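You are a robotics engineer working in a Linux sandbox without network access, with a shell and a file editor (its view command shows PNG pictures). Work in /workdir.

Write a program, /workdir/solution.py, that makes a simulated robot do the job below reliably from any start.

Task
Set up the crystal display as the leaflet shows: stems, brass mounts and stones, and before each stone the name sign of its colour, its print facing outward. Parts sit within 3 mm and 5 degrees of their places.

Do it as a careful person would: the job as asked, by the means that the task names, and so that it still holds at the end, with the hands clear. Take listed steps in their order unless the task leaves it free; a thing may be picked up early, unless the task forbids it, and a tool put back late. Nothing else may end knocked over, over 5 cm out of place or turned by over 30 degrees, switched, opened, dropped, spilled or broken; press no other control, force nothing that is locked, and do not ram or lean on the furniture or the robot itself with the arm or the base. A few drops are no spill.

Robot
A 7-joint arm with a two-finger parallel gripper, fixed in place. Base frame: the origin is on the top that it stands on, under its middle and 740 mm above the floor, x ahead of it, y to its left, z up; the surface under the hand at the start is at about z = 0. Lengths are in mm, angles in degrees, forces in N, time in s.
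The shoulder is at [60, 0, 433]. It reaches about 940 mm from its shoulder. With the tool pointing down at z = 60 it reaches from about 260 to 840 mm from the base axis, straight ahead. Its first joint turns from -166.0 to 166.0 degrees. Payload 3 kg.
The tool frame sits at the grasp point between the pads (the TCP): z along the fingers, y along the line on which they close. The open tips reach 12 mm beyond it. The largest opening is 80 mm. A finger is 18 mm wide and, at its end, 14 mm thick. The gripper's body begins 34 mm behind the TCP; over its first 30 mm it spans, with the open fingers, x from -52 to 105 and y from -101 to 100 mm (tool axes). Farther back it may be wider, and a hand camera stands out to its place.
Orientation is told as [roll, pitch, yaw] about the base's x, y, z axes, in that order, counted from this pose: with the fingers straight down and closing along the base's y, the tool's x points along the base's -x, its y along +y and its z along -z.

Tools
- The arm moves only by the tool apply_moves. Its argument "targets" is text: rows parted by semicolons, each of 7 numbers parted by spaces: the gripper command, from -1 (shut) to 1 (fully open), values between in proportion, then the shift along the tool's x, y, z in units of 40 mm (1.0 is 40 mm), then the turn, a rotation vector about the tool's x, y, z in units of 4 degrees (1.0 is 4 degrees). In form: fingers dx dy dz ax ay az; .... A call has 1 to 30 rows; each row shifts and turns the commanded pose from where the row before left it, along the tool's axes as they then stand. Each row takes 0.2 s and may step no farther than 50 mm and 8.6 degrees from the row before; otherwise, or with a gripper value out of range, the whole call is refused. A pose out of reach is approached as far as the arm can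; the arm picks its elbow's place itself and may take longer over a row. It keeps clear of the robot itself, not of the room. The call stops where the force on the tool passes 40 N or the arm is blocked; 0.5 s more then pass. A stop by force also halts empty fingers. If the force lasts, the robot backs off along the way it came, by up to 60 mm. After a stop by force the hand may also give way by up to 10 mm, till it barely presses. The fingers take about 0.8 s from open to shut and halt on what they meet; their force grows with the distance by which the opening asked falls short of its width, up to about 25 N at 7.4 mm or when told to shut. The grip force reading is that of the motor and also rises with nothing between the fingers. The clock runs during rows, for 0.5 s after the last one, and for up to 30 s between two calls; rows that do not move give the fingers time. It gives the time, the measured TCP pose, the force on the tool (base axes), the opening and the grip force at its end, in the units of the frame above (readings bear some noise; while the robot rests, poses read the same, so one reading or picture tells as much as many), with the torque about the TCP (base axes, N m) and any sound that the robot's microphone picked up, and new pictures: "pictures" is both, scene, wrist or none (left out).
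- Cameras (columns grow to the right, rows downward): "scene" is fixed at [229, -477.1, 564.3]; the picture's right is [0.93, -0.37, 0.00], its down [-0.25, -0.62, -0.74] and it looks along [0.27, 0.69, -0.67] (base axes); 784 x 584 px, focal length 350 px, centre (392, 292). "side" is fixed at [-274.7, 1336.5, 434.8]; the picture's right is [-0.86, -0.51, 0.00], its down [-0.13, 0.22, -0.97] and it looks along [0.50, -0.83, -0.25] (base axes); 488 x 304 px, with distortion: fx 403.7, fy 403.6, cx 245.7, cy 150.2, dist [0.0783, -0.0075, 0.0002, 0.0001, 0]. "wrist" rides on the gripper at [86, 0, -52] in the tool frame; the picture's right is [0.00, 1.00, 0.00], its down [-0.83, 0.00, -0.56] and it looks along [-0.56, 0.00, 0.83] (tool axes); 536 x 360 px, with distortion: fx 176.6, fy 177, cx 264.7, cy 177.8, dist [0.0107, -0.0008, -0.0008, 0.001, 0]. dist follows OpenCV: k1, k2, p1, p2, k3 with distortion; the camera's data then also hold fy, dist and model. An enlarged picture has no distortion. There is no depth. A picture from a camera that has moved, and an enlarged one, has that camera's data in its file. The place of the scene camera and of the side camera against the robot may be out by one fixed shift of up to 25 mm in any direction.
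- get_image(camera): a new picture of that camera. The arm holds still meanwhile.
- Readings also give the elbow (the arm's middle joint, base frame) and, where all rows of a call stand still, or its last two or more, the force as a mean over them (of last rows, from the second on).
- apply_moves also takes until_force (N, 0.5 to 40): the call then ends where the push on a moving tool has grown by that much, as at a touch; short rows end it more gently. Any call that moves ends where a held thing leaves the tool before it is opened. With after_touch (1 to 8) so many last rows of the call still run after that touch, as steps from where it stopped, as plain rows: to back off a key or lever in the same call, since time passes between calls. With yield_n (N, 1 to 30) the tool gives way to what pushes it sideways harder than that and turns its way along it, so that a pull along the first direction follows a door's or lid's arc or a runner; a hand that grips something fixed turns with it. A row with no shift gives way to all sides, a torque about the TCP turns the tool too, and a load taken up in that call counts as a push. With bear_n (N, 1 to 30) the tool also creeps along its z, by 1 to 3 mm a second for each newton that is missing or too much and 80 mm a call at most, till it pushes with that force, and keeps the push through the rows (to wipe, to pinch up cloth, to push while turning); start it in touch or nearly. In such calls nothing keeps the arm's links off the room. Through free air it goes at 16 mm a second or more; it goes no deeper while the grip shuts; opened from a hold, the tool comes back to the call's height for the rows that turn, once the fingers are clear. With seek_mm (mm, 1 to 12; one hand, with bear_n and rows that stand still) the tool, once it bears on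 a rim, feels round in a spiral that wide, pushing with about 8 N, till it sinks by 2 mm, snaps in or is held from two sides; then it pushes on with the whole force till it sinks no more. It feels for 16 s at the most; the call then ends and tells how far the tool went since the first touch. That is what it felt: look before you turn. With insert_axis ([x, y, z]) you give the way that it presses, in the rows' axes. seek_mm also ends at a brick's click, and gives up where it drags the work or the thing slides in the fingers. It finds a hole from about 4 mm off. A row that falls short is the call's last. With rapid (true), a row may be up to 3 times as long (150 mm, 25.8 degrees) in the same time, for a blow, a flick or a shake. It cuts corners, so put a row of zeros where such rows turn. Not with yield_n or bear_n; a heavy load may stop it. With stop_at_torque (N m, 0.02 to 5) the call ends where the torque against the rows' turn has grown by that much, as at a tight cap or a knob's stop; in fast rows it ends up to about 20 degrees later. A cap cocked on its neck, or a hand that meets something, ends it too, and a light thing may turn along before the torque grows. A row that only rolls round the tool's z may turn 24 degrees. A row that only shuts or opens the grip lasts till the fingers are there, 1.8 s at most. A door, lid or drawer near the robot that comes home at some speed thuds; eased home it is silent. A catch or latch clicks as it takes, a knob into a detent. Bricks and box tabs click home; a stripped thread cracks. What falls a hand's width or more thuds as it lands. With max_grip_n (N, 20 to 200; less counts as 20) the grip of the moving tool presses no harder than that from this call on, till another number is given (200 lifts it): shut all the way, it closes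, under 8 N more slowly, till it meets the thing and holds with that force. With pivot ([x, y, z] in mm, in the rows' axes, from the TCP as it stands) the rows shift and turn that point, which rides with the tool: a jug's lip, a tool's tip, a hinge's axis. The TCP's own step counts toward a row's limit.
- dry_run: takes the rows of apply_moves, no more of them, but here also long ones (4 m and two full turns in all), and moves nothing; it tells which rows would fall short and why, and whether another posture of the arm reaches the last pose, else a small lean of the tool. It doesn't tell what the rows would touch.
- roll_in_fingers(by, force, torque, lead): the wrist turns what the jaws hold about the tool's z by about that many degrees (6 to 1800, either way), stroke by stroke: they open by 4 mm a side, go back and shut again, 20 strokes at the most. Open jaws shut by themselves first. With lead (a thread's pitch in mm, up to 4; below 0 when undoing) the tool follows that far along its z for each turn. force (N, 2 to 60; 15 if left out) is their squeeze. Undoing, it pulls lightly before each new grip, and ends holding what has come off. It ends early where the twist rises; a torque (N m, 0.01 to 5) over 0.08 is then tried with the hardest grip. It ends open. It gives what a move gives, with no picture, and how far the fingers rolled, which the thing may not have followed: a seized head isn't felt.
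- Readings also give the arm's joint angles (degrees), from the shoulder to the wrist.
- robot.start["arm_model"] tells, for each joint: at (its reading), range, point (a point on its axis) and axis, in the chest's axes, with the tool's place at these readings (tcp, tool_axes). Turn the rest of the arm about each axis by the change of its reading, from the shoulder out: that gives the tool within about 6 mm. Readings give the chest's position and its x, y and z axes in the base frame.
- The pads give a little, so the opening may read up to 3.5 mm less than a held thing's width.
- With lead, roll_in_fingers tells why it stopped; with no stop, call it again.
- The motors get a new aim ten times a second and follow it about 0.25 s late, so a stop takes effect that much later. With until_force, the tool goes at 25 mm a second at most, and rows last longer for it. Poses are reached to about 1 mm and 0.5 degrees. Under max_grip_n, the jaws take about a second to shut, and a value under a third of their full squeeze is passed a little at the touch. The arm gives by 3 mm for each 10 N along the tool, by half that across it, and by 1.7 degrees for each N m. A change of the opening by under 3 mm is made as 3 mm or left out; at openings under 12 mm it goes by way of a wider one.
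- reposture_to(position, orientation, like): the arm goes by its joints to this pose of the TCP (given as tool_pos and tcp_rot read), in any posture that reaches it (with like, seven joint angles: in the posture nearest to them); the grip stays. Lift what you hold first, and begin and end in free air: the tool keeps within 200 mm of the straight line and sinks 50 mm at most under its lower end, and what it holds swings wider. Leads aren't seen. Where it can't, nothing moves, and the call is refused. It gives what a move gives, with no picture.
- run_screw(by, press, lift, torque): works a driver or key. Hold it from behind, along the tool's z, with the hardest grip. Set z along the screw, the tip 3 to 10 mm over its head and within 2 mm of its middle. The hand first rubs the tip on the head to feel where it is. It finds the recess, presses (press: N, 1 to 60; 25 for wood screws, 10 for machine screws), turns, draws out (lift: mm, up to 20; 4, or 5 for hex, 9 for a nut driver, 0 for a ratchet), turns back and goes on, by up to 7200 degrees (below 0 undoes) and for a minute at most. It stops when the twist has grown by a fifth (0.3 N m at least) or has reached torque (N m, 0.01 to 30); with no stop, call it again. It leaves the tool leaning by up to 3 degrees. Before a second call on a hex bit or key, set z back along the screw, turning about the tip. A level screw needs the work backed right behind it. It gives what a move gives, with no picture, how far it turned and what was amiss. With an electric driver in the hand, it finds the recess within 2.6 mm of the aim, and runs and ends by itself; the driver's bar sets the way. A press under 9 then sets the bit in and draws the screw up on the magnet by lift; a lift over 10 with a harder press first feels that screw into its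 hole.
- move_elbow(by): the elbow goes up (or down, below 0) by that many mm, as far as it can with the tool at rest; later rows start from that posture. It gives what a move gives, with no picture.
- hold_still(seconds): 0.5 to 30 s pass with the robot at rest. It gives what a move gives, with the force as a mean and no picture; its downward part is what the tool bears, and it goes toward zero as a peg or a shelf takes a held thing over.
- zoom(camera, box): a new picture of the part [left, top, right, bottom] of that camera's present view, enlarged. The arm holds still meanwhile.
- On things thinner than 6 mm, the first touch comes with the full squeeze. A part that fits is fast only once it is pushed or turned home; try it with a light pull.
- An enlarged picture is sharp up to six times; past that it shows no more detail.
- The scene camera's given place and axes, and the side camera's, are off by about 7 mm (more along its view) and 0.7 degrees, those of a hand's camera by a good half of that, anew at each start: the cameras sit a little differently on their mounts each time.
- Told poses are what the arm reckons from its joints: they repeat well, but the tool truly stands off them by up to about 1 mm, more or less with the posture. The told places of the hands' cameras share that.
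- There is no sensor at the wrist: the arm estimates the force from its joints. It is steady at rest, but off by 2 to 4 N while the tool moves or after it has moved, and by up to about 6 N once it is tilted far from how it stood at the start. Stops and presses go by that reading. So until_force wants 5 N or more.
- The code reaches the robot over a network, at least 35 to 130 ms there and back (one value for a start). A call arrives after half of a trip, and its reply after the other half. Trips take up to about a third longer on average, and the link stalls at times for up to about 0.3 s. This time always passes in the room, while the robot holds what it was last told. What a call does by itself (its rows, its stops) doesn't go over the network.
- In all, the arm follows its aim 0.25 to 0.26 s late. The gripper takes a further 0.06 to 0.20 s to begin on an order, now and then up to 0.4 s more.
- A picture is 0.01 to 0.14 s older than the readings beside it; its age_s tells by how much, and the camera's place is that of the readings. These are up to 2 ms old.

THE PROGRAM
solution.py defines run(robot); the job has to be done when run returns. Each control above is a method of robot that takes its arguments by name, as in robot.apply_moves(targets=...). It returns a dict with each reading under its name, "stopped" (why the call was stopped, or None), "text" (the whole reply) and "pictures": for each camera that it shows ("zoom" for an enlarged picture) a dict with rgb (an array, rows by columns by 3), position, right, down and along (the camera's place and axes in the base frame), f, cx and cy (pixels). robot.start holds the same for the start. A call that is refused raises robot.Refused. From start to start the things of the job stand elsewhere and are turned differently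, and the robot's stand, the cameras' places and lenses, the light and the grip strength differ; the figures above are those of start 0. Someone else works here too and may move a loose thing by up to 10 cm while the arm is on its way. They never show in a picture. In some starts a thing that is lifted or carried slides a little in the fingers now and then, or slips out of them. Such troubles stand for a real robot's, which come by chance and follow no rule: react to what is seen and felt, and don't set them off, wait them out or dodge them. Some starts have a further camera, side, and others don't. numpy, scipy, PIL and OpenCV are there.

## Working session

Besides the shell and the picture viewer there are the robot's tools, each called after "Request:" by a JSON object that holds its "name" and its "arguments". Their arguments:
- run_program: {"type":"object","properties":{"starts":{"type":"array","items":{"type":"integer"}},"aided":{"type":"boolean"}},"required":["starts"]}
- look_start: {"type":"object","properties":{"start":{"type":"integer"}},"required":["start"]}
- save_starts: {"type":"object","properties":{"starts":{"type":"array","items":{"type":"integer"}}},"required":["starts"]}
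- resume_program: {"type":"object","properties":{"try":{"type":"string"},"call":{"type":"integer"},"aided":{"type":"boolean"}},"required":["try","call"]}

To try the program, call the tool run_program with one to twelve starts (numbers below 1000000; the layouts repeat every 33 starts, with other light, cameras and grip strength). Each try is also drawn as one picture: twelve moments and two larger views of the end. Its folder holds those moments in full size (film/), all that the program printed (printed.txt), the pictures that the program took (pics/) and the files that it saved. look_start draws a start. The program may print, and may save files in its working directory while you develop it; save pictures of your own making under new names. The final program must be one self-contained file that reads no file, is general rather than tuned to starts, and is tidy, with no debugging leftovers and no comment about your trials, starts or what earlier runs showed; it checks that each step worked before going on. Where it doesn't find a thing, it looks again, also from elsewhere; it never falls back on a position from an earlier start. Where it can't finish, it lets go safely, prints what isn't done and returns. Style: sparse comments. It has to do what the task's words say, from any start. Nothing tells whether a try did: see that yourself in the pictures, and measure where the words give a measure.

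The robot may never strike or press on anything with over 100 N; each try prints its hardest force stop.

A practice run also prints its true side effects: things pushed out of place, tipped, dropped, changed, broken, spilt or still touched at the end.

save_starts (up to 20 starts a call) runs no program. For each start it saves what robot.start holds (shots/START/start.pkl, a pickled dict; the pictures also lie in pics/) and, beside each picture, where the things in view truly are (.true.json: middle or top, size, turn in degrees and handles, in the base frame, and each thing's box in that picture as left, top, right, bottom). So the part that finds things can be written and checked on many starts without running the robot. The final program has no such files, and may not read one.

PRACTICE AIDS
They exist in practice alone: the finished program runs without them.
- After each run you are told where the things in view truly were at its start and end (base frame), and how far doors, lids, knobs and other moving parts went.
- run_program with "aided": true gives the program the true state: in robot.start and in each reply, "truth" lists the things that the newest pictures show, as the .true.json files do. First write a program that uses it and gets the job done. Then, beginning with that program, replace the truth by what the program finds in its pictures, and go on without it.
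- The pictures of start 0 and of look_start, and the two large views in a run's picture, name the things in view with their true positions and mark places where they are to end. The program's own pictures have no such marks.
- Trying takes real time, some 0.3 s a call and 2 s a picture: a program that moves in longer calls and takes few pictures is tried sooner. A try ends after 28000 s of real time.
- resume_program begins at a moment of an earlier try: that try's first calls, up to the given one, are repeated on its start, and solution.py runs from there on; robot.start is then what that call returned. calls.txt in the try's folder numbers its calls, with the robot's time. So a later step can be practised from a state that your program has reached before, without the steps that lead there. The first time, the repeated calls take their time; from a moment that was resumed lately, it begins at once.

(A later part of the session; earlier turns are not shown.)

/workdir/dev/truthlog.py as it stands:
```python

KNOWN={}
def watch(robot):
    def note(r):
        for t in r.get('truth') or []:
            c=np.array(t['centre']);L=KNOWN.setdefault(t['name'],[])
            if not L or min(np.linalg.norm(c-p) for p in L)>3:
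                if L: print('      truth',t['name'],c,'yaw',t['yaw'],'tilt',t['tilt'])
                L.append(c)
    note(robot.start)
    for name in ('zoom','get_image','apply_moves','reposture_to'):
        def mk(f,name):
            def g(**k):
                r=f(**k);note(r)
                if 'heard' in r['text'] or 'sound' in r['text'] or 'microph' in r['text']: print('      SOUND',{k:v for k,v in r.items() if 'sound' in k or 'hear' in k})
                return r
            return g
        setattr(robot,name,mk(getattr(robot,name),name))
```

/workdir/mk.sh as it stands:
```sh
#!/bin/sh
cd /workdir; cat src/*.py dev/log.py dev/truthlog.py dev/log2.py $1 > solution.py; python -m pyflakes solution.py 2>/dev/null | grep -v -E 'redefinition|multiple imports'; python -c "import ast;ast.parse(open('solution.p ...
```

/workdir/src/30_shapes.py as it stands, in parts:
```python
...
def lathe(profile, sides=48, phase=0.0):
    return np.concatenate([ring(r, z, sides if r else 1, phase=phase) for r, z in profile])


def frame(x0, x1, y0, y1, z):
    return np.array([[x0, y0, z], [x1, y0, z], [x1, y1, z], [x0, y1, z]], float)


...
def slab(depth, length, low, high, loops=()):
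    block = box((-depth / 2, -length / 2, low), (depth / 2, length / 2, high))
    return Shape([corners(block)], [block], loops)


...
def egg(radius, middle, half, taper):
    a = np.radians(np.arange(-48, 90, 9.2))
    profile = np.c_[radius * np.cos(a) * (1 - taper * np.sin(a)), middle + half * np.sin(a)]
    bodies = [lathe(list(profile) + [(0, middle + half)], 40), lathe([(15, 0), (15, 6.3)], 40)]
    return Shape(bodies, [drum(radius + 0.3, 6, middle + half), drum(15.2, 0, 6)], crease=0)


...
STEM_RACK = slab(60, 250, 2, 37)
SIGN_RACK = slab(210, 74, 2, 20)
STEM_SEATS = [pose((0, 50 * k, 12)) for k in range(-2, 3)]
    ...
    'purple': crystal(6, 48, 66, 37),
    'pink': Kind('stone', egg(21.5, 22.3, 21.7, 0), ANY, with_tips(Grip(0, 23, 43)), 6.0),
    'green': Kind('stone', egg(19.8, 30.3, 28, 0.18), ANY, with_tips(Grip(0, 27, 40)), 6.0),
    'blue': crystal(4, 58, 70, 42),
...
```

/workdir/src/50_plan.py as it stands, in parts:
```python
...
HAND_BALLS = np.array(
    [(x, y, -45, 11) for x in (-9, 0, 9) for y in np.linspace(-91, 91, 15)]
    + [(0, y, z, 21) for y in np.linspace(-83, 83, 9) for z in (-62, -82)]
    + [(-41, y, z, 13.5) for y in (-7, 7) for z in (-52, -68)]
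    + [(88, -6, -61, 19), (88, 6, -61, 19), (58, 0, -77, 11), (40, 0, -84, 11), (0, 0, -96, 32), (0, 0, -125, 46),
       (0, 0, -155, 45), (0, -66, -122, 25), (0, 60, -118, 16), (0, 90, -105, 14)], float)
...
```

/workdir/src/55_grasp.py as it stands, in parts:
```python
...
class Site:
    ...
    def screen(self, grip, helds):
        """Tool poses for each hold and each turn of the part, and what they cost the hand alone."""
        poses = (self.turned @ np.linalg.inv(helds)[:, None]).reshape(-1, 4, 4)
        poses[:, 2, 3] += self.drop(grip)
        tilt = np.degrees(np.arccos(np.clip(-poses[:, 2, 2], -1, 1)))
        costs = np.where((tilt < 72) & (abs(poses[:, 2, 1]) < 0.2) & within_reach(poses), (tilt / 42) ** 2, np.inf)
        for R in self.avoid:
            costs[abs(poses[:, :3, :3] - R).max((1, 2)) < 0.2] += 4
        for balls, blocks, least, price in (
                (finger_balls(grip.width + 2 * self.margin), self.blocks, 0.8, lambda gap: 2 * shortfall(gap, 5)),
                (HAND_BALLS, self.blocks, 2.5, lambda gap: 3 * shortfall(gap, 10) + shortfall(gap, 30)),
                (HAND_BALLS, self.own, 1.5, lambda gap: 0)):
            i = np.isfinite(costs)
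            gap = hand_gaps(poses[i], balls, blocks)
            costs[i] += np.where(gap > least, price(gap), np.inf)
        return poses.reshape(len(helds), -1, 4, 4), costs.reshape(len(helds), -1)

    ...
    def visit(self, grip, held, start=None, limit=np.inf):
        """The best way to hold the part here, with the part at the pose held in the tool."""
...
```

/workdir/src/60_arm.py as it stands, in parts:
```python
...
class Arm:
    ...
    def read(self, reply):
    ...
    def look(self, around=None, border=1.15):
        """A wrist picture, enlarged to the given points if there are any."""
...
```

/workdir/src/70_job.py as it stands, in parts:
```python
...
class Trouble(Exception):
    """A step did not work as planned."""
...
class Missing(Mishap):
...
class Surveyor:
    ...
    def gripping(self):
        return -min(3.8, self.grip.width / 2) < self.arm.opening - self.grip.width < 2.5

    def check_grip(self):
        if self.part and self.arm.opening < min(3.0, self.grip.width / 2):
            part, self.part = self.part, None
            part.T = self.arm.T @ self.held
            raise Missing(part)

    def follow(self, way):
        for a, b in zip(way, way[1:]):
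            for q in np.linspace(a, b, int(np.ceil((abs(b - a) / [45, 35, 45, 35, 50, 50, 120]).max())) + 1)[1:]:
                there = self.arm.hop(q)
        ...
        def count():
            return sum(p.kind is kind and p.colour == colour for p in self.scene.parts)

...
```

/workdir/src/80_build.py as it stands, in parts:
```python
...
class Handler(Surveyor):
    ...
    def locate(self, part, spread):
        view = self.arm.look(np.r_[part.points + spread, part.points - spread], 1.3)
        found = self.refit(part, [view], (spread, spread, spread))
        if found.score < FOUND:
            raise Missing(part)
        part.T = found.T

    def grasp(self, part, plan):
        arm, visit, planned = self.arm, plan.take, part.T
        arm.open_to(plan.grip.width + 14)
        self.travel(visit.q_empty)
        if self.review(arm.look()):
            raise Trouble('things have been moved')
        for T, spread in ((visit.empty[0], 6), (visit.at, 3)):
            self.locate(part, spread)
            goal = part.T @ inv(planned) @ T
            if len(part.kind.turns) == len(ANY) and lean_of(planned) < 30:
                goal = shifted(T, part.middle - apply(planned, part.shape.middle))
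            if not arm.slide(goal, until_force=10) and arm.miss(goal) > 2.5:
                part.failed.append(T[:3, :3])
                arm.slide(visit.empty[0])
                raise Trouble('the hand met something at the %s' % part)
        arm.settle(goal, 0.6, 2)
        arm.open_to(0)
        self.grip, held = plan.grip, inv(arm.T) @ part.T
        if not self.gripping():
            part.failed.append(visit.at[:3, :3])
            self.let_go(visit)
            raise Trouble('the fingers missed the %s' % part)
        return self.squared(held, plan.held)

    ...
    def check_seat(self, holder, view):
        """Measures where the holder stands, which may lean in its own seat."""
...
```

```bash
cd /workdir; python - <<'E'
import re
p='src/30_shapes.py';s=open(p).read()
s=s.replace("SIGN_RACK = slab(210, 74, 2, 20)","SIGN_RACK = slab(210, 75, 2, 20, [frame(x - 3.15, x + 3.15, -26.1, 26.1, 20) for x in range(-80, 81, 40)])")
s=s.replace("egg(21.5, 22.3, 21.7, 0)","egg(21.7, 22, 21.6, 0)").replace("egg(19.8, 30.3, 28, 0.18)","egg(20, 27, 30.7, 0.077)").replace("lathe([(15, 0), (15, 6.3)], 40)","lathe([(15.1, 0), (15.1, 5.7)], 40)")
open(p,'w').write(s)
E
cat > dev/scores.py <<'E'
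import re,sys,glob,collections,numpy as np
D=collections.defaultdict(list)
for r in sys.argv[1:]:
  for f in glob.glob(f'/workdir/runs/{r}_*/printed.txt'):
    seen=set()
    for m in re.finditer(r'fit#(\d+) (\w+) (\S+) score (\S+) seen (\S+) d \[(.*?)\]',open(f).read()):
        k=(m[1],m[2],m[3])
        if k in seen and m[2]!='measure': continue
        seen.add(k);D[m[3][:13],m[2]].append([float(m[4])]+[float(x) for x in m[6].split()])
for k in sorted(D):
    a=np.array(D[k]);print('%-14s %-11s n=%3d min %.2f p10 %.2f med %.2f'%(*k,len(a),a[:,0].min(),np.percentile(a[:,0],10),np.median(a[:,0])),'d',np.median(a[:,1:],0).round(2) if 'hold' in k[1] else '')
E
python dev/scores.py 018
```

```text
?              find_table  n=  6 min 0.42 p10 0.54 med 0.71 d 
BASE           calibrate   n= 12 min 0.84 p10 0.85 med 0.93 d 
BASE           check_seat  n=142 min 0.74 p10 0.82 med 0.90 d 
LEAFLET        read_leaflet n=  3 min 0.80 p10 0.80 med 0.81 d 
MOUNT.shape    check_hold  n= 30 min 0.76 p10 0.77 med 0.80 d [ 0.18 -0.08 -0.18]
MOUNT.shape    locate      n= 30 min 0.53 p10 0.65 med 0.73 d 
MOUNT.shape    measure     n= 57 min 0.60 p10 0.61 med 0.72 d 
SIGN.shape     check_hold  n= 34 min 0.67 p10 0.69 med 0.74 d [-0.04 -0.13 -0.06]
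SIGN.shape     locate      n= 30 min 0.63 p10 0.67 med 0.80 d 
SIGN.shape     measure     n= 42 min 0.62 p10 0.64 med 0.75 d 
SIGN_RACK      see_rack    n=  3 min 0.82 p10 0.82 med 0.82 d 
STEMS[120].sh  check_hold  n=  6 min 0.79 p10 0.80 med 0.83 d [-0.06 -0.06  0.1 ]
STEMS[120].sh  locate      n=  6 min 0.68 p10 0.69 med 0.74 d 
STEMS[120].sh  measure     n=  9 min 0.66 p10 0.66 med 0.71 d 
STEMS[60].sha  check_hold  n= 12 min 0.69 p10 0.70 med 0.79 d [-0.02 -0.13  0.12]
STEMS[60].sha  locate      n= 12 min 0.64 p10 0.65 med 0.72 d 
STEMS[60].sha  measure     n= 24 min 0.56 p10 0.60 med 0.66 d 
STEMS[90].sha  check_hold  n= 12 min 0.74 p10 0.78 med 0.84 d [-0.03  0.02 -0.04]
STEMS[90].sha  locate      n= 12 min 0.72 p10 0.73 med 0.79 d 
STEMS[90].sha  measure     n= 24 min 0.53 p10 0.58 med 0.73 d 
STEM_RACK      see_rack    n=  3 min 0.90 p10 0.91 med 0.93 d 
STONES["blue"  check_hold  n=  6 min 0.83 p10 0.85 med 0.88 d [-0.15 -0.09 -0.36]
STONES["blue"  locate      n=  6 min 0.81 p10 0.81 med 0.82 d 
STONES["blue"  measure     n= 17 min 0.16 p10 0.16 med 0.17 d 
STONES["green  check_hold  n=  6 min 0.58 p10 0.59 med 0.65 d [-0.16 -0.12 -0.32]
STONES["green  locate      n=  6 min 0.54 p10 0.55 med 0.58 d 
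STONES["green  measure     n=  6 min 0.59 p10 0.61 med 0.68 d 
STONES["pink"  check_hold  n=  6 min 0.63 p10 0.65 med 0.71 d [ 0.1  -0.05 -0.43]
STONES["pink"  locate      n=  6 min 0.59 p10 0.63 med 0.78 d 
STONES["pink"  measure     n= 10 min 0.62 p10 0.62 med 0.74 d 
STONES["purpl  check_hold  n=  6 min 0.68 p10 0.71 med 0.75 d [0.   0.   0.06]
STONES["purpl  locate      n=  6 min 0.76 p10 0.78 med 0.80 d 
STONES["purpl  measure     n= 10 min 0.61 p10 0.61 med 0.70 d 
STONES["yello  check_hold  n=  6 min 0.62 p10 0.63 med 0.68 d [-0.48 -0.06 -0.36]
STONES["yello  locate      n=  6 min 0.77 p10 0.77 med 0.80 d 
STONES["yello  measure     n= 19 min 0.22 p10 0.23 med 0.31 d 
```

```bash
cd /workdir; cat > dev/ed.py <<'E'
def sub(p,*pairs):
    p='/workdir/'+p;s=open(p).read()
    for a,b in zip(pairs[::2],pairs[1::2]):
        assert s.count(a)==1,(s.count(a),a)
        s=s.replace(a,b)
    open(p,'w').write(s)
def between(p,a,b,new):
    p='/workdir/'+p;s=open(p).read();i=s.index(a);j=s.index(b,i) if b else len(s)
    open(p,'w').write(s[:i]+new+s[j:])
E
cd dev; python - <<'E'
from ed import *
sub('src/55_grasp.py',"(HAND_BALLS, self.own, 1.5, lambda gap: 0)):","(HAND_BALLS, self.own * (self.seat is None), 1.5, lambda gap: 0)):")
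sub('src/80_build.py',"""        view = self.arm.look(np.r_[part.points + spread, part.points - spread], 1.3)
""","""        view = self.arm.look(np.r_[part.points + spread, part.points - spread], 1.3)
        if part.holder:
            self.check_seat(part.root, view)
""",
"""            if not self.gripping():
                raise Missing(part)
        part.holder, part.seat""","""            if not self.gripping():
                part.failed.append(visit.at[:3, :3])
                raise Trouble('the %s stayed behind' % part)
        part.holder, part.seat""")
sub('src/70_job.py',"""        if self.part and self.arm.opening < min(3.0, self.grip.width / 2):
            part, self.part = self.part, None
            part.T = self.arm.T @ self.held
            raise Missing(part)
""","""        part = self.part
        if part:
            part.T = self.arm.T @ self.held
            if self.arm.opening < min(3.0, self.grip.width / 2):
                self.part = None
                raise Missing(part)
""")
E
cat > /workdir/dev/rep.sh <<'E'
#!/bin/sh
# rep.sh RUN : short report
for d in /workdir/runs/$1_start*; do echo "== ${d##*/}"; grep -E '^(FEEL|NOTSITS|Trouble|Not done|SLID|FORGET|REVIEW|END|Trace|DRAG|PUT .* on mat)|Error|REFUSED|SOUND' $d/printed.txt | cut -c1-${2:-120} | awk '/^FEEL/{printf "%s%s ", $NF, ($0~/False/)?"x":""; next} {if($0!=last)print; last=$0}' | head -${3:-14}; done
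E
chmod +x rep.sh; cd ..; ./mk.sh
```

```text
(no output)
```

Request:
{"name": "run_program", "arguments": {"starts": [0,1,4,5,7,8,9,10,14,16,18,13], "aided": true}}

```text
start 0: the program ran to its end; ended at 1691 s after 1373 calls; force stops 0; side effects: none; picture: runs/019_start0/film.png
truly, at the start (base frame, mm): short brass stem middle [435.0, 438.0, 42.0], turned -89.0 degrees; brass mount middle [207.0, 419.0, 13.0], turned -126.0 degrees; purple amethyst stone middle [151.0, -256.0, 33.0], turned -136.0 degrees; purple name sign middle [317.0, -65.0, 28.0], turned -95.0 degrees; medium brass stem middle [434.0, 538.0, 57.0], turned -89.0 degrees; brass mount middle [310.0, 667.0, 13.0], turned -10.0 degrees; pink rose quartz stone middle [445.0, -210.0, 22.0], turned -93.0 degrees; pink name sign middle [396.0, -73.0, 28.0], turned -95.0 degrees; long brass stem middle [434.0, 588.0, 72.0], turned -89.0 degrees; brass mount middle [164.0, 537.0, 13.0], turned -126.0 degrees; green malachite stone middle [405.0, -331.0, 29.0], turned 68.0 degrees; green name sign middle [237.0, -58.0, 28.0], turned -95.0 degrees; medium brass stem middle [436.0, 388.0, 57.0], turned -89.0 degrees; brass mount middle [531.0, 617.0, 13.0], turned -121.0 degrees; blue lapis stone middle [244.0, -230.0, 35.0], turned 173.0 degrees; blue name sign middle [357.0, -69.0, 28.0], turned -95.0 degrees
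truly, at the end (base frame, mm): short brass stem middle [298.0, 46.0, 44.0], turned -105.0 degrees; brass mount middle [298.0, 46.0, 75.0], turned 158.0 degrees; purple amethyst stone middle [298.0, 295.0, 114.0], turned 30.0 degrees; purple name sign middle [246.0, 294.0, 40.0], turned -90.0 degrees; medium brass stem middle [298.0, 232.0, 59.0], turned -75.0 degrees; brass mount middle [298.0, 108.0, 105.0], turned 22.0 degrees; pink rose quartz stone middle [298.0, 231.0, 133.0], turned 14.0 degrees; pink name sign middle [246.0, 232.0, 40.0], turned -89.0 degrees; long brass stem middle [298.0, 170.0, 74.0], turned 120.0 degrees; brass mount middle [298.0, 231.0, 104.0], turned -155.0 degrees; green malachite stone middle [298.0, 169.0, 170.0], turned 142.0 degrees; green name sign middle [262.0, 171.0, 34.0], turned -95.0 degrees; medium brass stem middle [298.0, 108.0, 59.0], turned -150.0 degrees; brass mount middle [298.0, 170.0, 134.0], turned -1.0 degrees; blue lapis stone middle [299.0, 107.0, 147.0], turned -90.0 degrees; blue name sign middle [246.0, 108.0, 40.0], turned -90.0 degrees

start 1: the program ran to its end; ended at 1663 s after 1308 calls; force stops 0; side effects: none; picture: runs/019_start1/film.png
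truly, at the start (base frame, mm): short brass stem middle [390.0, 338.0, 42.0], turned -92.0 degrees; brass mount middle [426.0, 205.0, 13.0], turned 81.0 degrees; purple amethyst stone middle [305.0, -324.0, 33.0], turned -155.0 degrees; purple name sign middle [338.0, -152.0, 28.0], turned -95.0 degrees; medium brass stem middle [394.0, 438.0, 57.0], turned -92.0 degrees; brass mount middle [150.0, 281.0, 13.0], turned -98.0 degrees; pink rose quartz stone middle [423.0, -284.0, 22.0], turned 6.0 degrees; pink name sign middle [417.0, -158.0, 28.0], turned -95.0 degrees; long brass stem middle [395.0, 488.0, 72.0], turned -92.0 degrees; brass mount middle [561.0, 493.0, 13.0], turned -93.0 degrees; green malachite stone middle [144.0, -254.0, 29.0], turned 168.0 degrees; green name sign middle [258.0, -145.0, 28.0], turned -95.0 degrees; medium brass stem middle [388.0, 288.0, 57.0], turned -92.0 degrees; brass mount middle [394.0, 144.0, 13.0], turned 86.0 degrees; blue lapis stone middle [198.0, -378.0, 35.0], turned 132.0 degrees; blue name sign middle [377.0, -155.0, 28.0], turned -95.0 degrees
truly, at the end (base frame, mm): short brass stem middle [299.0, -54.0, 44.0], turned -105.0 degrees; brass mount middle [373.0, 51.0, 16.0], turned 116.0 degrees; purple amethyst stone middle [298.0, 193.0, 114.0], turned -90.0 degrees; purple name sign middle [255.0, 193.0, 34.0], turned -90.0 degrees; medium brass stem middle [298.0, 8.0, 59.0], turned -118.0 degrees; brass mount middle [299.0, -54.0, 75.0], turned -174.0 degrees; pink rose quartz stone middle [423.0, -284.0, 22.0], turned 6.0 degrees; pink name sign middle [246.0, 133.0, 40.0], turned -90.0 degrees; long brass stem middle [298.0, 70.0, 74.0], turned -120.0 degrees; brass mount middle [298.0, 70.0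, 135.0], turned 179.0 degrees; green malachite stone middle [214.0, -450.0, 17.0], turned -169.0 degrees; green name sign middle [245.0, 70.0, 40.0], turned -90.0 degrees; medium brass stem middle [351.0, -27.0, 5.0], turned -173.0 degrees; brass mount middle [298.0, 194.0, 74.0], turned 101.0 degrees; blue lapis stone middle [299.0, 8.0, 147.0], turned 91.0 degrees; blue name sign middle [246.0, 9.0, 40.0], turned -90.0 degrees

start 4: the program ran to its end; ended at 2268 s after 1775 calls; force stops 0; side effects: none; picture: runs/019_start4/film.png
truly, at the start (base frame, mm): short brass stem middle [410.0, 425.0, 42.0], turned -92.0 degrees; brass mount middle [144.0, 402.0, 13.0], turned -124.0 degrees; purple amethyst stone middle [305.0, -210.0, 33.0], turned 103.0 degrees; purple name sign middle [260.0, -53.0, 28.0], turned -93.0 degrees; medium brass stem middle [413.0, 525.0, 57.0], turned -92.0 degrees; brass mount middle [516.0, 401.0, 13.0], turned 77.0 degrees; pink rose quartz stone middle [409.0, 20.0, 22.0], turned 174.0 degrees; pink name sign middle [339.0, -57.0, 28.0], turned -93.0 degrees; long brass stem middle [415.0, 574.0, 72.0], turned -92.0 degrees; brass mount middle [208.0, 557.0, 13.0], turned 10.0 degrees; green malachite stone middle [144.0, -266.0, 29.0], turned -73.0 degrees; green name sign middle [180.0, -49.0, 28.0], turned -93.0 degrees; medium brass stem middle [409.0, 375.0, 57.0], turned -92.0 degrees; brass mount middle [399.0, 239.0, 13.0], turned -30.0 degrees; blue lapis stone middle [320.0, -137.0, 35.0], turned -114.0 degrees; blue name sign middle [299.0, -55.0, 28.0], turned -93.0 degrees
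truly, at the end (base frame, mm): short brass stem middle [298.0, 46.0, 44.0], turned -105.0 degrees; brass mount middle [299.0, 46.0, 74.0], turned 132.0 degrees; purple amethyst stone middle [298.0, 294.0, 114.0], turned -90.0 degrees; purple name sign middle [256.0, 294.0, 34.0], turned -89.0 degrees; medium brass stem middle [298.0, 232.0, 59.0], turned -90.0 degrees; brass mount middle [298.0, 108.0, 105.0], turned -7.0 degrees; pink rose quartz stone middle [298.0, 231.0, 133.0], turned -172.0 degrees; pink name sign middle [246.0, 232.0, 40.0], turned -90.0 degrees; long brass stem middle [298.0, 170.0, 74.0], turned 150.0 degrees; brass mount middle [298.0, 170.0, 134.0], turned 12.0 degrees; green malachite stone middle [298.0, 170.0, 170.0], turned 46.0 degrees; green name sign middle [177.0, -49.0, 27.0], turned -93.0 degrees; medium brass stem middle [298.0, 108.0, 59.0], turned -150.0 degrees; brass mount middle [298.0, 294.0, 74.0], turned -14.0 degrees; blue lapis stone middle [298.0, 108.0, 147.0], turned 0.0 degrees; blue name sign middle [312.0, -56.0, 22.0], turned -93.0 degrees

start 5: the program ran to its end; ended at 1485 s after 1171 calls; force stops 0; side effects: none; picture: runs/019_start5/film.png
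truly, at the start (base frame, mm): short brass stem middle [427.0, 10.0, 42.0], turned -90.0 degrees; brass mount middle [610.0, 16.0, 13.0], turned -46.0 degrees; purple amethyst stone middle [120.0, -446.0, 33.0], turned 83.0 degrees; purple name sign middle [319.0, -514.0, 28.0], turned -113.0 degrees; medium brass stem middle [427.0, 110.0, 57.0], turned -90.0 degrees; brass mount middle [341.0, 203.0, 13.0], turned 115.0 degrees; pink rose quartz stone middle [261.0, -671.0, 22.0], turned 103.0 degrees; pink name sign middle [393.0, -545.0, 28.0], turned -113.0 degrees; long brass stem middle [427.0, 160.0, 72.0], turned -90.0 degrees; brass mount middle [546.0, 0.0, 13.0], turned 2.0 degrees; green malachite stone middle [517.0, -596.0, 29.0], turned 138.0 degrees; green name sign middle [246.0, -483.0, 28.0], turned -113.0 degrees; medium brass stem middle [427.0, -40.0, 57.0], turned -90.0 degrees; brass mount middle [167.0, -123.0, 13.0], turned 110.0 degrees; blue lapis stone middle [399.0, -677.0, 35.0], turned -157.0 degrees; blue name sign middle [356.0, -530.0, 28.0], turned -113.0 degrees
truly, at the end (base frame, mm): short brass stem middle [298.0, -354.0, 44.0], turned 164.0 degrees; brass mount middle [298.0, -354.0, 75.0], turned -136.0 degrees; purple amethyst stone middle [297.0, -107.0, 114.0], turned -150.0 degrees; purple name sign middle [260.0, -106.0, 34.0], turned -90.0 degrees; medium brass stem middle [298.0, -168.0, 59.0], turned -59.0 degrees; brass mount middle [298.0, -106.0, 74.0], turned 40.0 degrees; pink rose quartz stone middle [299.0, -168.0, 133.0], turned -47.0 degrees; pink name sign middle [246.0, -168.0, 40.0], turned -90.0 degrees; long brass stem middle [298.0, -229.0, 74.0], turned -136.0 degrees; brass mount middle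 [298.0, -168.0, 104.0], turned 2.0 degrees; green malachite stone middle [517.0, -596.0, 29.0], turned 138.0 degrees; green name sign middle [246.0, -230.0, 40.0], turned -90.0 degrees; medium brass stem middle [298.0, -291.0, 59.0], turned -135.0 degrees; brass mount middle [206.0, -143.0, 16.0], turned 96.0 degrees; blue lapis stone middle [297.0, -293.0, 146.0], turned -180.0 degrees; blue name sign middle [246.0, -292.0, 40.0], turned -90.0 degrees

start 7: the program ran to its end; ended at 960 s after 689 calls; force stops 0; side effects: none; picture: runs/019_start7/film.png
truly, at the start (base frame, mm): short brass stem middle [752.0, 176.0, 42.0], turned -136.0 degrees; brass mount middle [457.0, 280.0, 13.0], turned -157.0 degrees; purple amethyst stone middle [175.0, -283.0, 33.0], turned 51.0 degrees; purple name sign middle [331.0, -119.0, 28.0], turned -136.0 degrees; medium brass stem middle [824.0, 245.0, 57.0], turned -136.0 degrees; brass mount middle [437.0, 207.0, 13.0], turned -120.0 degrees; pink rose quartz stone middle [285.0, 77.0, 22.0], turned 99.0 degrees; pink name sign middle [387.0, -177.0, 28.0], turned -136.0 degrees; long brass stem middle [859.0, 280.0, 72.0], turned -136.0 degrees; brass mount middle [635.0, 371.0, 13.0], turned 95.0 degrees; green malachite stone middle [530.0, -36.0, 29.0], turned -6.0 degrees; green name sign middle [276.0, -61.0, 28.0], turned -136.0 degrees; medium brass stem middle [716.0, 141.0, 57.0], turned -136.0 degrees; brass mount middle [813.0, -1.0, 13.0], turned -72.0 degrees; blue lapis stone middle [210.0, -176.0, 35.0], turned -59.0 degrees; blue name sign middle [359.0, -148.0, 28.0], turned -136.0 degrees
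truly, at the end (base frame, mm): short brass stem middle [385.0, -37.0, 44.0], turned 45.0 degrees; brass mount middle [516.0, 95.0, 104.0], turned 143.0 degrees; purple amethyst stone middle [561.0, 137.0, 114.0], turned 105.0 degrees; purple name sign middle [524.0, 176.0, 40.0], turned -134.0 degrees; medium brass stem middle [516.0, 95.0, 59.0], turned 30.0 degrees; brass mount middle [385.0, -37.0, 75.0], turned -174.0 degrees; pink rose quartz stone middle [516.0, 95.0, 133.0], turned 39.0 degrees; pink name sign middle [480.0, 132.0, 40.0], turned -135.0 degrees; long brass stem middle [473.0, 51.0, 74.0], turned 44.0 degrees; brass mount middle [428.0, 7.0, 105.0], turned 50.0 degrees; green malachite stone middle [530.0, -36.0, 29.0], turned -6.0 degrees; green name sign middle [435.0, 87.0, 40.0], turned -135.0 degrees; medium brass stem middle [428.0, 7.0, 59.0], turned -150.0 degrees; brass mount middle [748.0, -81.0, 19.0], turned 82.0 degrees; blue lapis stone middle [428.0, 9.0, 147.0], turned -45.0 degrees; blue name sign middle [391.0, 44.0, 40.0], turned -135.0 degrees

start 8: the program ran to its end; ended at 1289 s after 901 calls; force stops 0; side effects: none; picture: runs/019_start8/film.png
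truly, at the start (base frame, mm): short brass stem middle [430.0, 270.0, 42.0], turned -93.0 degrees; brass mount middle [242.0, 280.0, 13.0], turned -140.0 degrees; purple amethyst stone middle [308.0, -315.0, 33.0], turned 78.0 degrees; purple name sign middle [245.0, -216.0, 28.0], turned -89.0 degrees; medium brass stem middle [436.0, 370.0, 57.0], turned -93.0 degrees; brass mount middle [399.0, 531.0, 13.0], turned -99.0 degrees; pink rose quartz stone middle [135.0, -396.0, 22.0], turned 139.0 degrees; pink name sign middle [325.0, -215.0, 28.0], turned -89.0 degrees; long brass stem middle [439.0, 420.0, 72.0], turned -93.0 degrees; brass mount middle [160.0, 475.0, 13.0], turned -127.0 degrees; green malachite stone middle [441.0, 31.0, 29.0], turned -67.0 degrees; green name sign middle [165.0, -217.0, 28.0], turned -89.0 degrees; medium brass stem middle [427.0, 220.0, 57.0], turned -93.0 degrees; brass mount middle [402.0, 110.0, 13.0], turned -15.0 degrees; blue lapis stone middle [80.0, -292.0, 35.0], turned 160.0 degrees; blue name sign middle [285.0, -216.0, 28.0], turned -89.0 degrees
truly, at the end (base frame, mm): short brass stem middle [298.0, -54.0, 44.0], turned -105.0 degrees; brass mount middle [298.0, 194.0, 74.0], turned -169.0 degrees; purple amethyst stone middle [297.0, 193.0, 114.0], turned -150.0 degrees; purple name sign middle [246.0, 194.0, 40.0], turned -90.0 degrees; medium brass stem middle [298.0, 132.0, 59.0], turned -60.0 degrees; brass mount middle [299.0, 8.0, 105.0], turned -159.0 degrees; pink rose quartz stone middle [299.0, 132.0, 133.0], turned -86.0 degrees; pink name sign middle [246.0, 132.0, 40.0], turned -90.0 degrees; long brass stem middle [298.0, 70.0, 74.0], turned -165.0 degrees; brass mount middle [298.0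, 132.0, 104.0], turned -177.0 degrees; green malachite stone middle [300.0, 71.0, 170.0], turned -21.0 degrees; green name sign middle [261.0, 71.0, 34.0], turned -89.0 degrees; medium brass stem middle [298.0, 8.0, 59.0], turned -165.0 degrees; brass mount middle [299.0, -54.0, 75.0], turned -90.0 degrees; blue lapis stone middle [299.0, 7.0, 147.0], turned -180.0 degrees; blue name sign middle [246.0, 8.0, 40.0], turned -91.0 degrees

start 9: the program ran to its end; ended at 2416 s after 2081 calls; force stops 0; side effects: none; picture: runs/019_start9/film.png
truly, at the start (base frame, mm): short brass stem middle [348.0, 81.0, 42.0], turned -85.0 degrees; brass mount middle [206.0, 49.0, 13.0], turned 158.0 degrees; purple amethyst stone middle [129.0, -535.0, 33.0], turned 153.0 degrees; purple name sign middle [264.0, -406.0, 28.0], turned -94.0 degrees; medium brass stem middle [340.0, 180.0, 57.0], turned -85.0 degrees; brass mount middle [373.0, 299.0, 13.0], turned -160.0 degrees; pink rose quartz stone middle [276.0, -597.0, 22.0], turned -168.0 degrees; pink name sign middle [344.0, -411.0, 28.0], turned -94.0 degrees; long brass stem middle [336.0, 230.0, 72.0], turned -85.0 degrees; brass mount middle [177.0, 167.0, 13.0], turned -100.0 degrees; green malachite stone middle [179.0, -622.0, 29.0], turned -141.0 degrees; green name sign middle [184.0, -401.0, 28.0], turned -94.0 degrees; medium brass stem middle [352.0, 31.0, 57.0], turned -85.0 degrees; brass mount middle [556.0, 221.0, 13.0], turned 157.0 degrees; blue lapis stone middle [70.0, -324.0, 35.0], turned 14.0 degrees; blue name sign middle [304.0, -409.0, 28.0], turned -94.0 degrees
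truly, at the end (base frame, mm): short brass stem middle [248.0, -304.0, 44.0], turned 180.0 degrees; brass mount middle [248.0, -56.0, 74.0], turned 141.0 degrees; purple amethyst stone middle [248.0, -56.0, 114.0], turned -30.0 degrees; purple name sign middle [211.0, -59.0, 34.0], turned -91.0 degrees; medium brass stem middle [248.0, -118.0, 59.0], turned -104.0 degrees; brass mount middle [248.0, -118.0, 104.0], turned -175.0 degrees; pink rose quartz stone middle [247.0, -118.0, 133.0], turned 77.0 degrees; pink name sign middle [196.0, -118.0, 40.0], turned -90.0 degrees; long brass stem middle [248.0, -180.0, 74.0], turned -150.0 degrees; brass mount middle [248.0, -304.0, 75.0], turned 155.0 degrees; green malachite stone middle [249.0, -181.0, 170.0], turned 66.0 degrees; green name sign middle [195.0, -180.0, 40.0], turned -90.0 degrees; medium brass stem middle [248.0, -242.0, 59.0], turned -136.0 degrees; brass mount middle [248.0, -243.0, 105.0], turned -82.0 degrees; blue lapis stone middle [247.0, -242.0, 147.0], turned 90.0 degrees; blue name sign middle [196.0, -242.0, 40.0], turned -90.0 degrees

start 10: the program ran to its end; ended at 1019 s after 714 calls; force stops 0; side effects: none; picture: runs/019_start10/film.png
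truly, at the start (base frame, mm): short brass stem middle [247.0, 290.0, 42.0], turned -45.0 degrees; brass mount middle [207.0, 196.0, 13.0], turned -42.0 degrees; purple amethyst stone middle [600.0, -265.0, 33.0], turned 176.0 degrees; purple name sign middle [572.0, -129.0, 28.0], turned -41.0 degrees; medium brass stem middle [177.0, 360.0, 57.0], turned -45.0 degrees; brass mount middle [461.0, 110.0, 13.0], turned 27.0 degrees; pink rose quartz stone middle [713.0, -113.0, 22.0], turned 21.0 degrees; pink name sign middle [624.0, -69.0, 28.0], turned -41.0 degrees; long brass stem middle [141.0, 396.0, 72.0], turned -45.0 degrees; brass mount middle [348.0, 475.0, 13.0], turned 87.0 degrees; green malachite stone middle [466.0, -415.0, 29.0], turned 142.0 degrees; green name sign middle [519.0, -190.0, 28.0], turned -41.0 degrees; medium brass stem middle [283.0, 254.0, 57.0], turned -45.0 degrees; brass mount middle [301.0, 400.0, 13.0], turned -92.0 degrees; blue lapis stone middle [516.0, -276.0, 35.0], turned 22.0 degrees; blue name sign middle [598.0, -99.0, 28.0], turned -41.0 degrees
truly, at the end (base frame, mm): short brass stem middle [461.0, -40.0, 44.0], turned -135.0 degrees; brass mount middle [286.0, 136.0, 74.0], turned -12.0 degrees; purple amethyst stone middle [285.0, 135.0, 114.0], turned -165.0 degrees; purple name sign middle [249.0, 99.0, 40.0], turned -45.0 degrees; medium brass stem middle [417.0, 4.0, 59.0], turned -120.0 degrees; brass mount middle [461.0, -40.0, 75.0], turned 12.0 degrees; pink rose quartz stone middle [713.0, -113.0, 22.0], turned 21.0 degrees; pink name sign middle [292.0, 55.0, 40.0], turned -45.0 degrees; long brass stem middle [374.0, 48.0, 74.0], turned -105.0 degrees; brass mount middle [374.0, 47.0, 134.0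], turned -93.0 degrees; green malachite stone middle [373.0, 46.0, 170.0], turned -163.0 degrees; green name sign middle [337.0, 12.0, 40.0], turned -45.0 degrees; medium brass stem middle [457.0, 93.0, 5.0], turned -121.0 degrees; brass mount middle [417.0, 5.0, 105.0], turned -152.0 degrees; blue lapis stone middle [416.0, 5.0, 147.0], turned 45.0 degrees; blue name sign middle [380.0, -32.0, 40.0], turned -45.0 degrees

start 14: the program ran to its end; ended at 929 s after 632 calls; force stops 0; side effects: none; picture: runs/019_start14/film.png
truly, at the start (base frame, mm): short brass stem middle [695.0, 106.0, 42.0], turned -139.0 degrees; brass mount middle [558.0, 5.0, 13.0], turned -1.0 degrees; purple amethyst stone middle [114.0, -460.0, 33.0], turned 118.0 degrees; purple name sign middle [186.0, -182.0, 28.0], turned -163.0 degrees; medium brass stem middle [770.0, 172.0, 57.0], turned -139.0 degrees; brass mount middle [423.0, 284.0, 13.0], turned -127.0 degrees; pink rose quartz stone middle [344.0, -373.0, 22.0], turned 20.0 degrees; pink name sign middle [209.0, -258.0, 28.0], turned -163.0 degrees; long brass stem middle [807.0, 205.0, 72.0], turned -139.0 degrees; brass mount middle [617.0, 167.0, 13.0], turned -62.0 degrees; green malachite stone middle [309.0, -297.0, 29.0], turned 14.0 degrees; green name sign middle [163.0, -105.0, 28.0], turned -163.0 degrees; medium brass stem middle [657.0, 72.0, 57.0], turned -139.0 degrees; brass mount middle [463.0, -110.0, 13.0], turned 113.0 degrees; blue lapis stone middle [383.0, -490.0, 35.0], turned 87.0 degrees; blue name sign middle [198.0, -220.0, 28.0], turned -163.0 degrees
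truly, at the end (base frame, mm): short brass stem middle [314.0, -107.0, 44.0], turned -45.0 degrees; brass mount middle [490.0, 68.0, 74.0], turned -2.0 degrees; purple amethyst stone middle [489.0, 68.0, 114.0], turned -135.0 degrees; purple name sign middle [452.0, 104.0, 40.0], turned -134.0 degrees; medium brass stem middle [446.0, 24.0, 59.0], turned -150.0 degrees; brass mount middle [357.0, -64.0, 105.0], turned -154.0 degrees; pink rose quartz stone middle [446.0, 23.0, 133.0], turned 80.0 degrees; pink name sign middle [408.0, 61.0, 40.0], turned -135.0 degrees; long brass stem middle [402.0, -20.0, 74.0], turned 30.0 degrees; brass mount middle [446.0, 24.0, 104.0], turned -32.0 degrees; green malachite stone middle [403.0, -20.0, 170.0], turned 73.0 degrees; green name sign middle [365.0, 17.0, 40.0], turned -135.0 degrees; medium brass stem middle [357.0, -64.0, 59.0], turned -151.0 degrees; brass mount middle [314.0, -108.0, 74.0], turned 67.0 degrees; blue lapis stone middle [358.0, -64.0, 147.0], turned -45.0 degrees; blue name sign middle [321.0, -27.0, 40.0], turned -136.0 degrees

start 16: the program ran to its end; ended at 1353 s after 906 calls; force stops 1, the hardest at 40 N; side effects: none; picture: runs/019_start16/film.png
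truly, at the start (base frame, mm): short brass stem middle [691.0, 152.0, 42.0], turned -132.0 degrees; brass mount middle [456.0, -37.0, 13.0], turned 4.0 degrees; purple amethyst stone middle [226.0, -345.0, 33.0], turned 57.0 degrees; purple name sign middle [244.0, -109.0, 28.0], turned -137.0 degrees; medium brass stem middle [758.0, 226.0, 57.0], turned -132.0 degrees; brass mount middle [529.0, 60.0, 13.0], turned -102.0 degrees; pink rose quartz stone middle [-33.0, -248.0, 22.0], turned 12.0 degrees; pink name sign middle [299.0, -167.0, 28.0], turned -137.0 degrees; long brass stem middle [791.0, 263.0, 72.0], turned -132.0 degrees; brass mount middle [667.0, 245.0, 13.0], turned 144.0 degrees; green malachite stone middle [112.0, -185.0, 29.0], turned -15.0 degrees; green name sign middle [189.0, -51.0, 28.0], turned -137.0 degrees; medium brass stem middle [657.0, 115.0, 57.0], turned -132.0 degrees; brass mount middle [783.0, 87.0, 13.0], turned -85.0 degrees; blue lapis stone middle [336.0, -361.0, 35.0], turned -147.0 degrees; blue name sign middle [271.0, -138.0, 28.0], turned -137.0 degrees
truly, at the end (base frame, mm): short brass stem middle [314.0, -37.0, 44.0], turned 45.0 degrees; brass mount middle [314.0, -37.0, 75.0], turned -101.0 degrees; purple amethyst stone middle [489.0, 139.0, 114.0], turned -135.0 degrees; purple name sign middle [453.0, 175.0, 40.0], turned -135.0 degrees; medium brass stem middle [446.0, 95.0, 59.0], turned -149.0 degrees; brass mount middle [490.0, 139.0, 74.0], turned -87.0 degrees; pink rose quartz stone middle [447.0, 94.0, 133.0], turned 146.0 degrees; pink name sign middle [409.0, 132.0, 40.0], turned -135.0 degrees; long brass stem middle [402.0, 51.0, 74.0], turned -90.0 degrees; brass mount middle [358.0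, 7.0, 105.0], turned -7.0 degrees; green malachite stone middle [403.0, 52.0, 170.0], turned 60.0 degrees; green name sign middle [256.0, -73.0, 22.0], turned -146.0 degrees; medium brass stem middle [357.0, 7.0, 59.0], turned 60.0 degrees; brass mount middle [402.0, 51.0, 134.0], turned -69.0 degrees; blue lapis stone middle [358.0, 8.0, 147.0], turned -45.0 degrees; blue name sign middle [301.0, -162.0, 27.0], turned -139.0 degrees

start 18: the program ran to its end; ended at 1210 s after 807 calls; force stops 0; side effects: none; picture: runs/019_start18/film.png
truly, at the start (base frame, mm): short brass stem middle [310.0, 35.0, 42.0], turned -90.0 degrees; brass mount middle [24.0, -214.0, 13.0], turned -2.0 degrees; purple amethyst stone middle [241.0, -572.0, 33.0], turned -87.0 degrees; purple name sign middle [207.0, -460.0, 28.0], turned -93.0 degrees; medium brass stem middle [310.0, 135.0, 57.0], turned -90.0 degrees; brass mount middle [323.0, -98.0, 13.0], turned -114.0 degrees; pink rose quartz stone middle [240.0, -758.0, 22.0], turned -26.0 degrees; pink name sign middle [287.0, -465.0, 28.0], turned -93.0 degrees; long brass stem middle [310.0, 185.0, 72.0], turned -90.0 degrees; brass mount middle [235.0, 235.0, 13.0], turned 88.0 degrees; green malachite stone middle [364.0, -582.0, 29.0], turned -170.0 degrees; green name sign middle [127.0, -456.0, 28.0], turned -93.0 degrees; medium brass stem middle [310.0, -15.0, 57.0], turned -90.0 degrees; brass mount middle [411.0, 205.0, 13.0], turned 113.0 degrees; blue lapis stone middle [220.0, -639.0, 35.0], turned -106.0 degrees; blue name sign middle [247.0, -463.0, 28.0], turned -93.0 degrees
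truly, at the end (base frame, mm): short brass stem middle [195.0, -357.0, 44.0], turned -151.0 degrees; brass mount middle [195.0, -357.0, 75.0], turned 12.0 degrees; purple amethyst stone middle [201.0, -110.0, 114.0], turned -92.0 degrees; purple name sign middle [147.0, -109.0, 40.0], turned -91.0 degrees; medium brass stem middle [200.0, -172.0, 59.0], turned -106.0 degrees; brass mount middle [201.0, -110.0, 74.0], turned -145.0 degrees; pink rose quartz stone middle [201.0, -173.0, 133.0], turned 137.0 degrees; pink name sign middle [146.0, -170.0, 40.0], turned -91.0 degrees; long brass stem middle [198.0, -233.0, 74.0], turned -166.0 degrees; brass mount middle [197.0, -295.0, 105.0], turned -19.0 degrees; green malachite stone middle [198.0, -235.0, 170.0], turned 10.0 degrees; green name sign middle [146.0, -232.0, 40.0], turned -91.0 degrees; medium brass stem middle [197.0, -296.0, 59.0], turned -151.0 degrees; brass mount middle [198.0, -233.0, 134.0], turned 21.0 degrees; blue lapis stone middle [197.0, -295.0, 147.0], turned 179.0 degrees; blue name sign middle [144.0, -294.0, 40.0], turned -91.0 degrees

start 13: the program ran to its end; ended at 1139 s after 832 calls; force stops 0; side effects: none; picture: runs/019_start13/film.png
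truly, at the start (base frame, mm): short brass stem middle [410.0, 535.0, 42.0], turned -90.0 degrees; brass mount middle [403.0, 335.0, 13.0], turned 117.0 degrees; purple amethyst stone middle [489.0, 10.0, 33.0], turned 98.0 degrees; purple name sign middle [290.0, 9.0, 28.0], turned -112.0 degrees; medium brass stem middle [410.0, 635.0, 57.0], turned -90.0 degrees; brass mount middle [307.0, 488.0, 13.0], turned -23.0 degrees; pink rose quartz stone middle [177.0, -160.0, 22.0], turned -157.0 degrees; pink name sign middle [364.0, -21.0, 28.0], turned -112.0 degrees; long brass stem middle [410.0, 685.0, 72.0], turned -90.0 degrees; brass mount middle [155.0, 752.0, 13.0], turned -48.0 degrees; green malachite stone middle [363.0, -116.0, 29.0], turned -71.0 degrees; green name sign middle [215.0, 39.0, 28.0], turned -112.0 degrees; medium brass stem middle [410.0, 485.0, 57.0], turned -90.0 degrees; brass mount middle [288.0, 646.0, 13.0], turned 180.0 degrees; blue lapis stone middle [547.0, -20.0, 35.0], turned -58.0 degrees; blue name sign middle [327.0, -6.0, 28.0], turned -112.0 degrees
truly, at the end (base frame, mm): short brass stem middle [298.0, 146.0, 44.0], turned 0.0 degrees; brass mount middle [298.0, 146.0, 75.0], turned 131.0 degrees; purple amethyst stone middle [299.0, 394.0, 114.0], turned 150.0 degrees; purple name sign middle [246.0, 394.0, 40.0], turned -90.0 degrees; medium brass stem middle [298.0, 332.0, 59.0], turned -120.0 degrees; brass mount middle [299.0, 394.0, 74.0], turned -10.0 degrees; pink rose quartz stone middle [298.0, 333.0, 133.0], turned -56.0 degrees; pink name sign middle [246.0, 332.0, 40.0], turned -90.0 degrees; long brass stem middle [297.0, 270.0, 74.0], turned -105.0 degrees; brass mount middle [297.0, 270.0,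 134.0], turned -80.0 degrees; green malachite stone middle [296.0, 269.0, 170.0], turned 6.0 degrees; green name sign middle [246.0, 270.0, 40.0], turned -90.0 degrees; medium brass stem middle [298.0, 208.0, 59.0], turned 90.0 degrees; brass mount middle [298.0, 332.0, 105.0], turned 179.0 degrees; blue lapis stone middle [297.0, 207.0, 147.0], turned 180.0 degrees; blue name sign middle [246.0, 208.0, 40.0], turned -90.0 degrees
```

```bash
cd /workdir; dev/rep.sh 019 100 12
```

```text
== 019_start0
SLID green sign [-17.94   0.15  19.51]
6x 12x 20x Trouble: the green sign does not go in
6x 12x 20x 6x 12x 20 NOTSITS green sign [0. 0. 0.] lean 0.0
NOTSITS green sign [-2.53  0.17 -0.12] lean 6.0
NOTSITS green sign [-4.08 -1.66 -0.42] lean 8.3
Trouble: the green sign sits askew
Trouble: the green sign is not where it was
FORGET green sign [242. 165.  22.] t=781
1 NOTSITS yellow sign [-2.81 -0.04 -0.11] lean 0.0
1 1 1 1 1 1 1 1 1 1 1 1 1 1 1 1 1 1 Not done: green sign
END real 1668 clock 1691
== 019_start1
1 SLID purple sign [-16.47  -0.19  22.42]
6x 12x 20x Trouble: the purple sign does not go in
6x 12x 20x 6x 12x 11 NOTSITS purple sign [0. 0. 0.] lean 0.0
1 1 3 1 Trouble: the 90 mm stem is not where it was
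FORGET 90 mm stem [313.  22.  94.] t=936
1 1 1 1 Trouble: the mount is not where it was
FORGET mount [403.  60. 104.] t=1108
1 1 1 1 1 Trouble: the blue stone stayed behind
FORGET blue stone [ 198. -377.    0.] t=1334
REVIEW news #141
Trouble: things have been moved
Trouble: the green stone stayed behind
== 019_start10
1 6x 1 1 1 3 1 SLID 90 mm stem [-24.06  -0.25  98.19]
SLID 90 mm stem [-27.66  -0.31 103.38]
SLID 90 mm stem [-19.98   0.16 108.51]
1 NOTSITS 90 mm stem [0. 0. 0.] lean 0.0
Trouble: the 90 mm stem is not where it was
FORGET 90 mm stem [417.   4.  14.] t=459
1 1 1 1 1 1 1 1 1 1 Trouble: the green stone stayed behind
1 NOTSITS blue sign [-1.78 -1.55 -0.18] lean 6.8
NOTSITS blue sign [-1.73 -1.63 -0.2 ] lean 6.9
Not done: 90 mm stem
Not done: mount
Not done: pink stone
== 019_start13
1 1 1 6x 12 1 1 1 1 1 1 1 1 1 1 1 1 1 SLID pink stone [13.8  -0.14 22.9 ]
1 1 1 NOTSITS green stone [-0.75 -1.27 -1.8 ] lean 0.9
NOTSITS purple sign [ 0.27  3.05 -0.31] lean 8.8
NOTSITS purple sign [2.07 1.84 0.62] lean 10.2
NOTSITS purple sign [1.44 2.28 0.03] lean 9.0
Trouble: the purple sign sits askew
SLID purple sign [-16.41   0.11  37.57]
Trouble: the purple sign sits too awkwardly in the fingers
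5 2 END real 1237 clock 1139
== 019_start14
1 1 1 1 1 1 REVIEW news #60
Trouble: things have been moved
1 1 1 1 1 1 1 1 1 1 FORGET yellow stone [  93. -296.    0.] t=740
FORGET mount [ -73. -196.   -0.] t=740
REVIEW news #121
Trouble: things have been moved
Trouble: the yellow stone is not where it was
FORGET yellow stone [  99. -255.    0.] t=745
FORGET mount [-103. -151.   -0.] t=754
REVIEW news #126
Trouble: things have been moved
1 1 1 1 END real 947 clock 929
== 019_start16
DRAG purple sign [ 25.88 -15.18   0.  ] [ 243.22 -107.49    0.  ] -46.67035423250072
DRAGGED [ 267.35 -123.63   -0.95] -47.6796536082226
Trouble: the green sign is not where it was
FORGET green sign [267. -58.  94.] t=144
Trouble: the hand met something at the purple sign
1 1 1 Trouble: the base or a rack has been moved
Trouble: the blue sign is not where it was
FORGET blue sign [ 305. -168.   10.] t=351
1 1 1 1 1 Trouble: the mount stayed behind
Trouble: the mount is not where it was
FORGET mount [530.  59.   0.] t=648
REVIEW news #116
== 019_start18
1 DRAG green sign [ 25.33 -16.07   0.  ] [ 180.31 -230.04    0.18] -0.09188280217009431
DRAGGED [ 204.63 -238.63    0.2 ] 0.7537613862637242
1 1 1 6x 5 DRAG green sign [-24.61   8.7    0.  ] [ 204.45 -238.57    0.14] 0.6803245616137532
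DRAGGED [ 181.72 -233.81    0.28] -0.7653453429035141
DRAG green sign [-1.59  4.24 -0.  ] [ 181.72 -233.81    0.28] -0.7653453429035141
DRAGGED [ 180.23 -233.3     0.14] -1.0329282735438143
DRAG green sign [0.08 3.75 0.  ] [ 180.23 -233.3     0.14] -1.0329282735438143
DRAGGED [ 180.6  -233.16    0.32] -1.0521591277919133
1 1 1 1 1 1 1 1 1 1 1 1 1 1 1 NOTSITS yellow sign [-1.55  0.38 -0.12] lean 4.6
NOTSITS yellow sign [-1.2   0.27 -1.  ] lean 4.0
NOTSITS yellow sign [-2.63  0.72 -0.38] lean 0.0
Trouble: the yellow sign sits askew
== 019_start4
Trouble: the hand met something at the green sign
   REFUSED it found no way there; nothing moved [ 88.  72. -56. 163.  84.  77. -61.] [ 76.  55. -57.
Trouble: the green sign is not where it was
FORGET green sign [172. -57.  10.] t=166
SLID purple sign [-17.18  -0.07  21.66]
6x 12x 20x Trouble: the purple sign does not go in
6x 12x 20x 6x 12x 19 NOTSITS purple sign [-0.05  2.19 -0.15] lean 6.3
NOTSITS purple sign [-0.06  2.19 -0.15] lean 6.3
Trouble: the purple sign is not where it was
FORGET purple sign [246. 294.  23.] t=916
6x 2 SLID blue sign [-16.47  -0.29  33.6 ]
Trouble: the blue sign sits too awkwardly in the fingers
== 019_start5
Trouble: the mount stayed behind
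FORGET mount [ 168. -123.    0.] t=138
REVIEW news #26
Trouble: things have been moved
1 SLID purple sign [-18.21  -0.12  20.42]
6x 12x 20x Trouble: the purple sign does not go in
6x 12x 18 NOTSITS purple sign [0. 0. 0.] lean 0.0
Trouble: the purple sign is not where it was
FORGET purple sign [ 246. -105.   23.] t=649
1 1 1 1 1 1 1 1 Trouble: the mount is not where it was
FORGET mount [546.  -0.  -0.] t=1002
1 REVIEW news #122
== 019_start7
1 1 1 1 1 1 1 1 1 1 1 1 1       SOUND {'heard': 'thud'}
Trouble: the mount is not where it was
FORGET mount [720. -33. 186.] t=595
1 1 PUT blue stone [ 224.1 -349.7    0. ] on mat t=725
Trouble: the yellow stone stayed behind
FORGET yellow stone [177. -88.   0.] t=764
REVIEW news #133
Trouble: things have been moved
1 1 1 Not done: mount
Not done: green stone
END real 943 clock 960
== 019_start8
PUT yellow stone [ -18.  -413.8    0. ] on mat t=127
SLID green sign [-22.18   0.24  18.09]
6x 11 NOTSITS green sign [0. 0. 0.] lean 0.0
Trouble: the green sign is not where it was
FORGET green sign [246.  70.  23.] t=286
1 1 6 1 1 1 1 1 1 1 FORGET green stone [440.  31.   0.] t=725
REVIEW news #107
Trouble: things have been moved
1 Trouble: the mount stayed behind
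1 1 1 1 1 1 1 1 NOTSITS purple sign [-1.62  0.35 -0.3 ] lean 5.3
NOTSITS purple sign [-1.86  0.56 -0.34] lean 5.6
NOTSITS purple sign [-1.15  0.27 -0.7 ] lean 5.3
== 019_start9
1 SLID purple sign [-18.62  -0.04  16.95]
6x 12x 20x Trouble: the purple sign does not go in
6x 12x 20x 6x 12x 20x 6x 12x 20x 6x 12x 20x 6x 12x 20x 6x 12x 11 1 1 1 1 1 1 1 1 1 1 1 1 REVIEW news #147
Trouble: things have been moved
FORGET mount [  30. -556.   -0.] t=2142
REVIEW news #148
Trouble: things have been moved
1 1 1 1 1 1 NOTSITS green stone [ 1.91 -2.24 -0.91] lean 1.3
END real 2521 clock 2416
```

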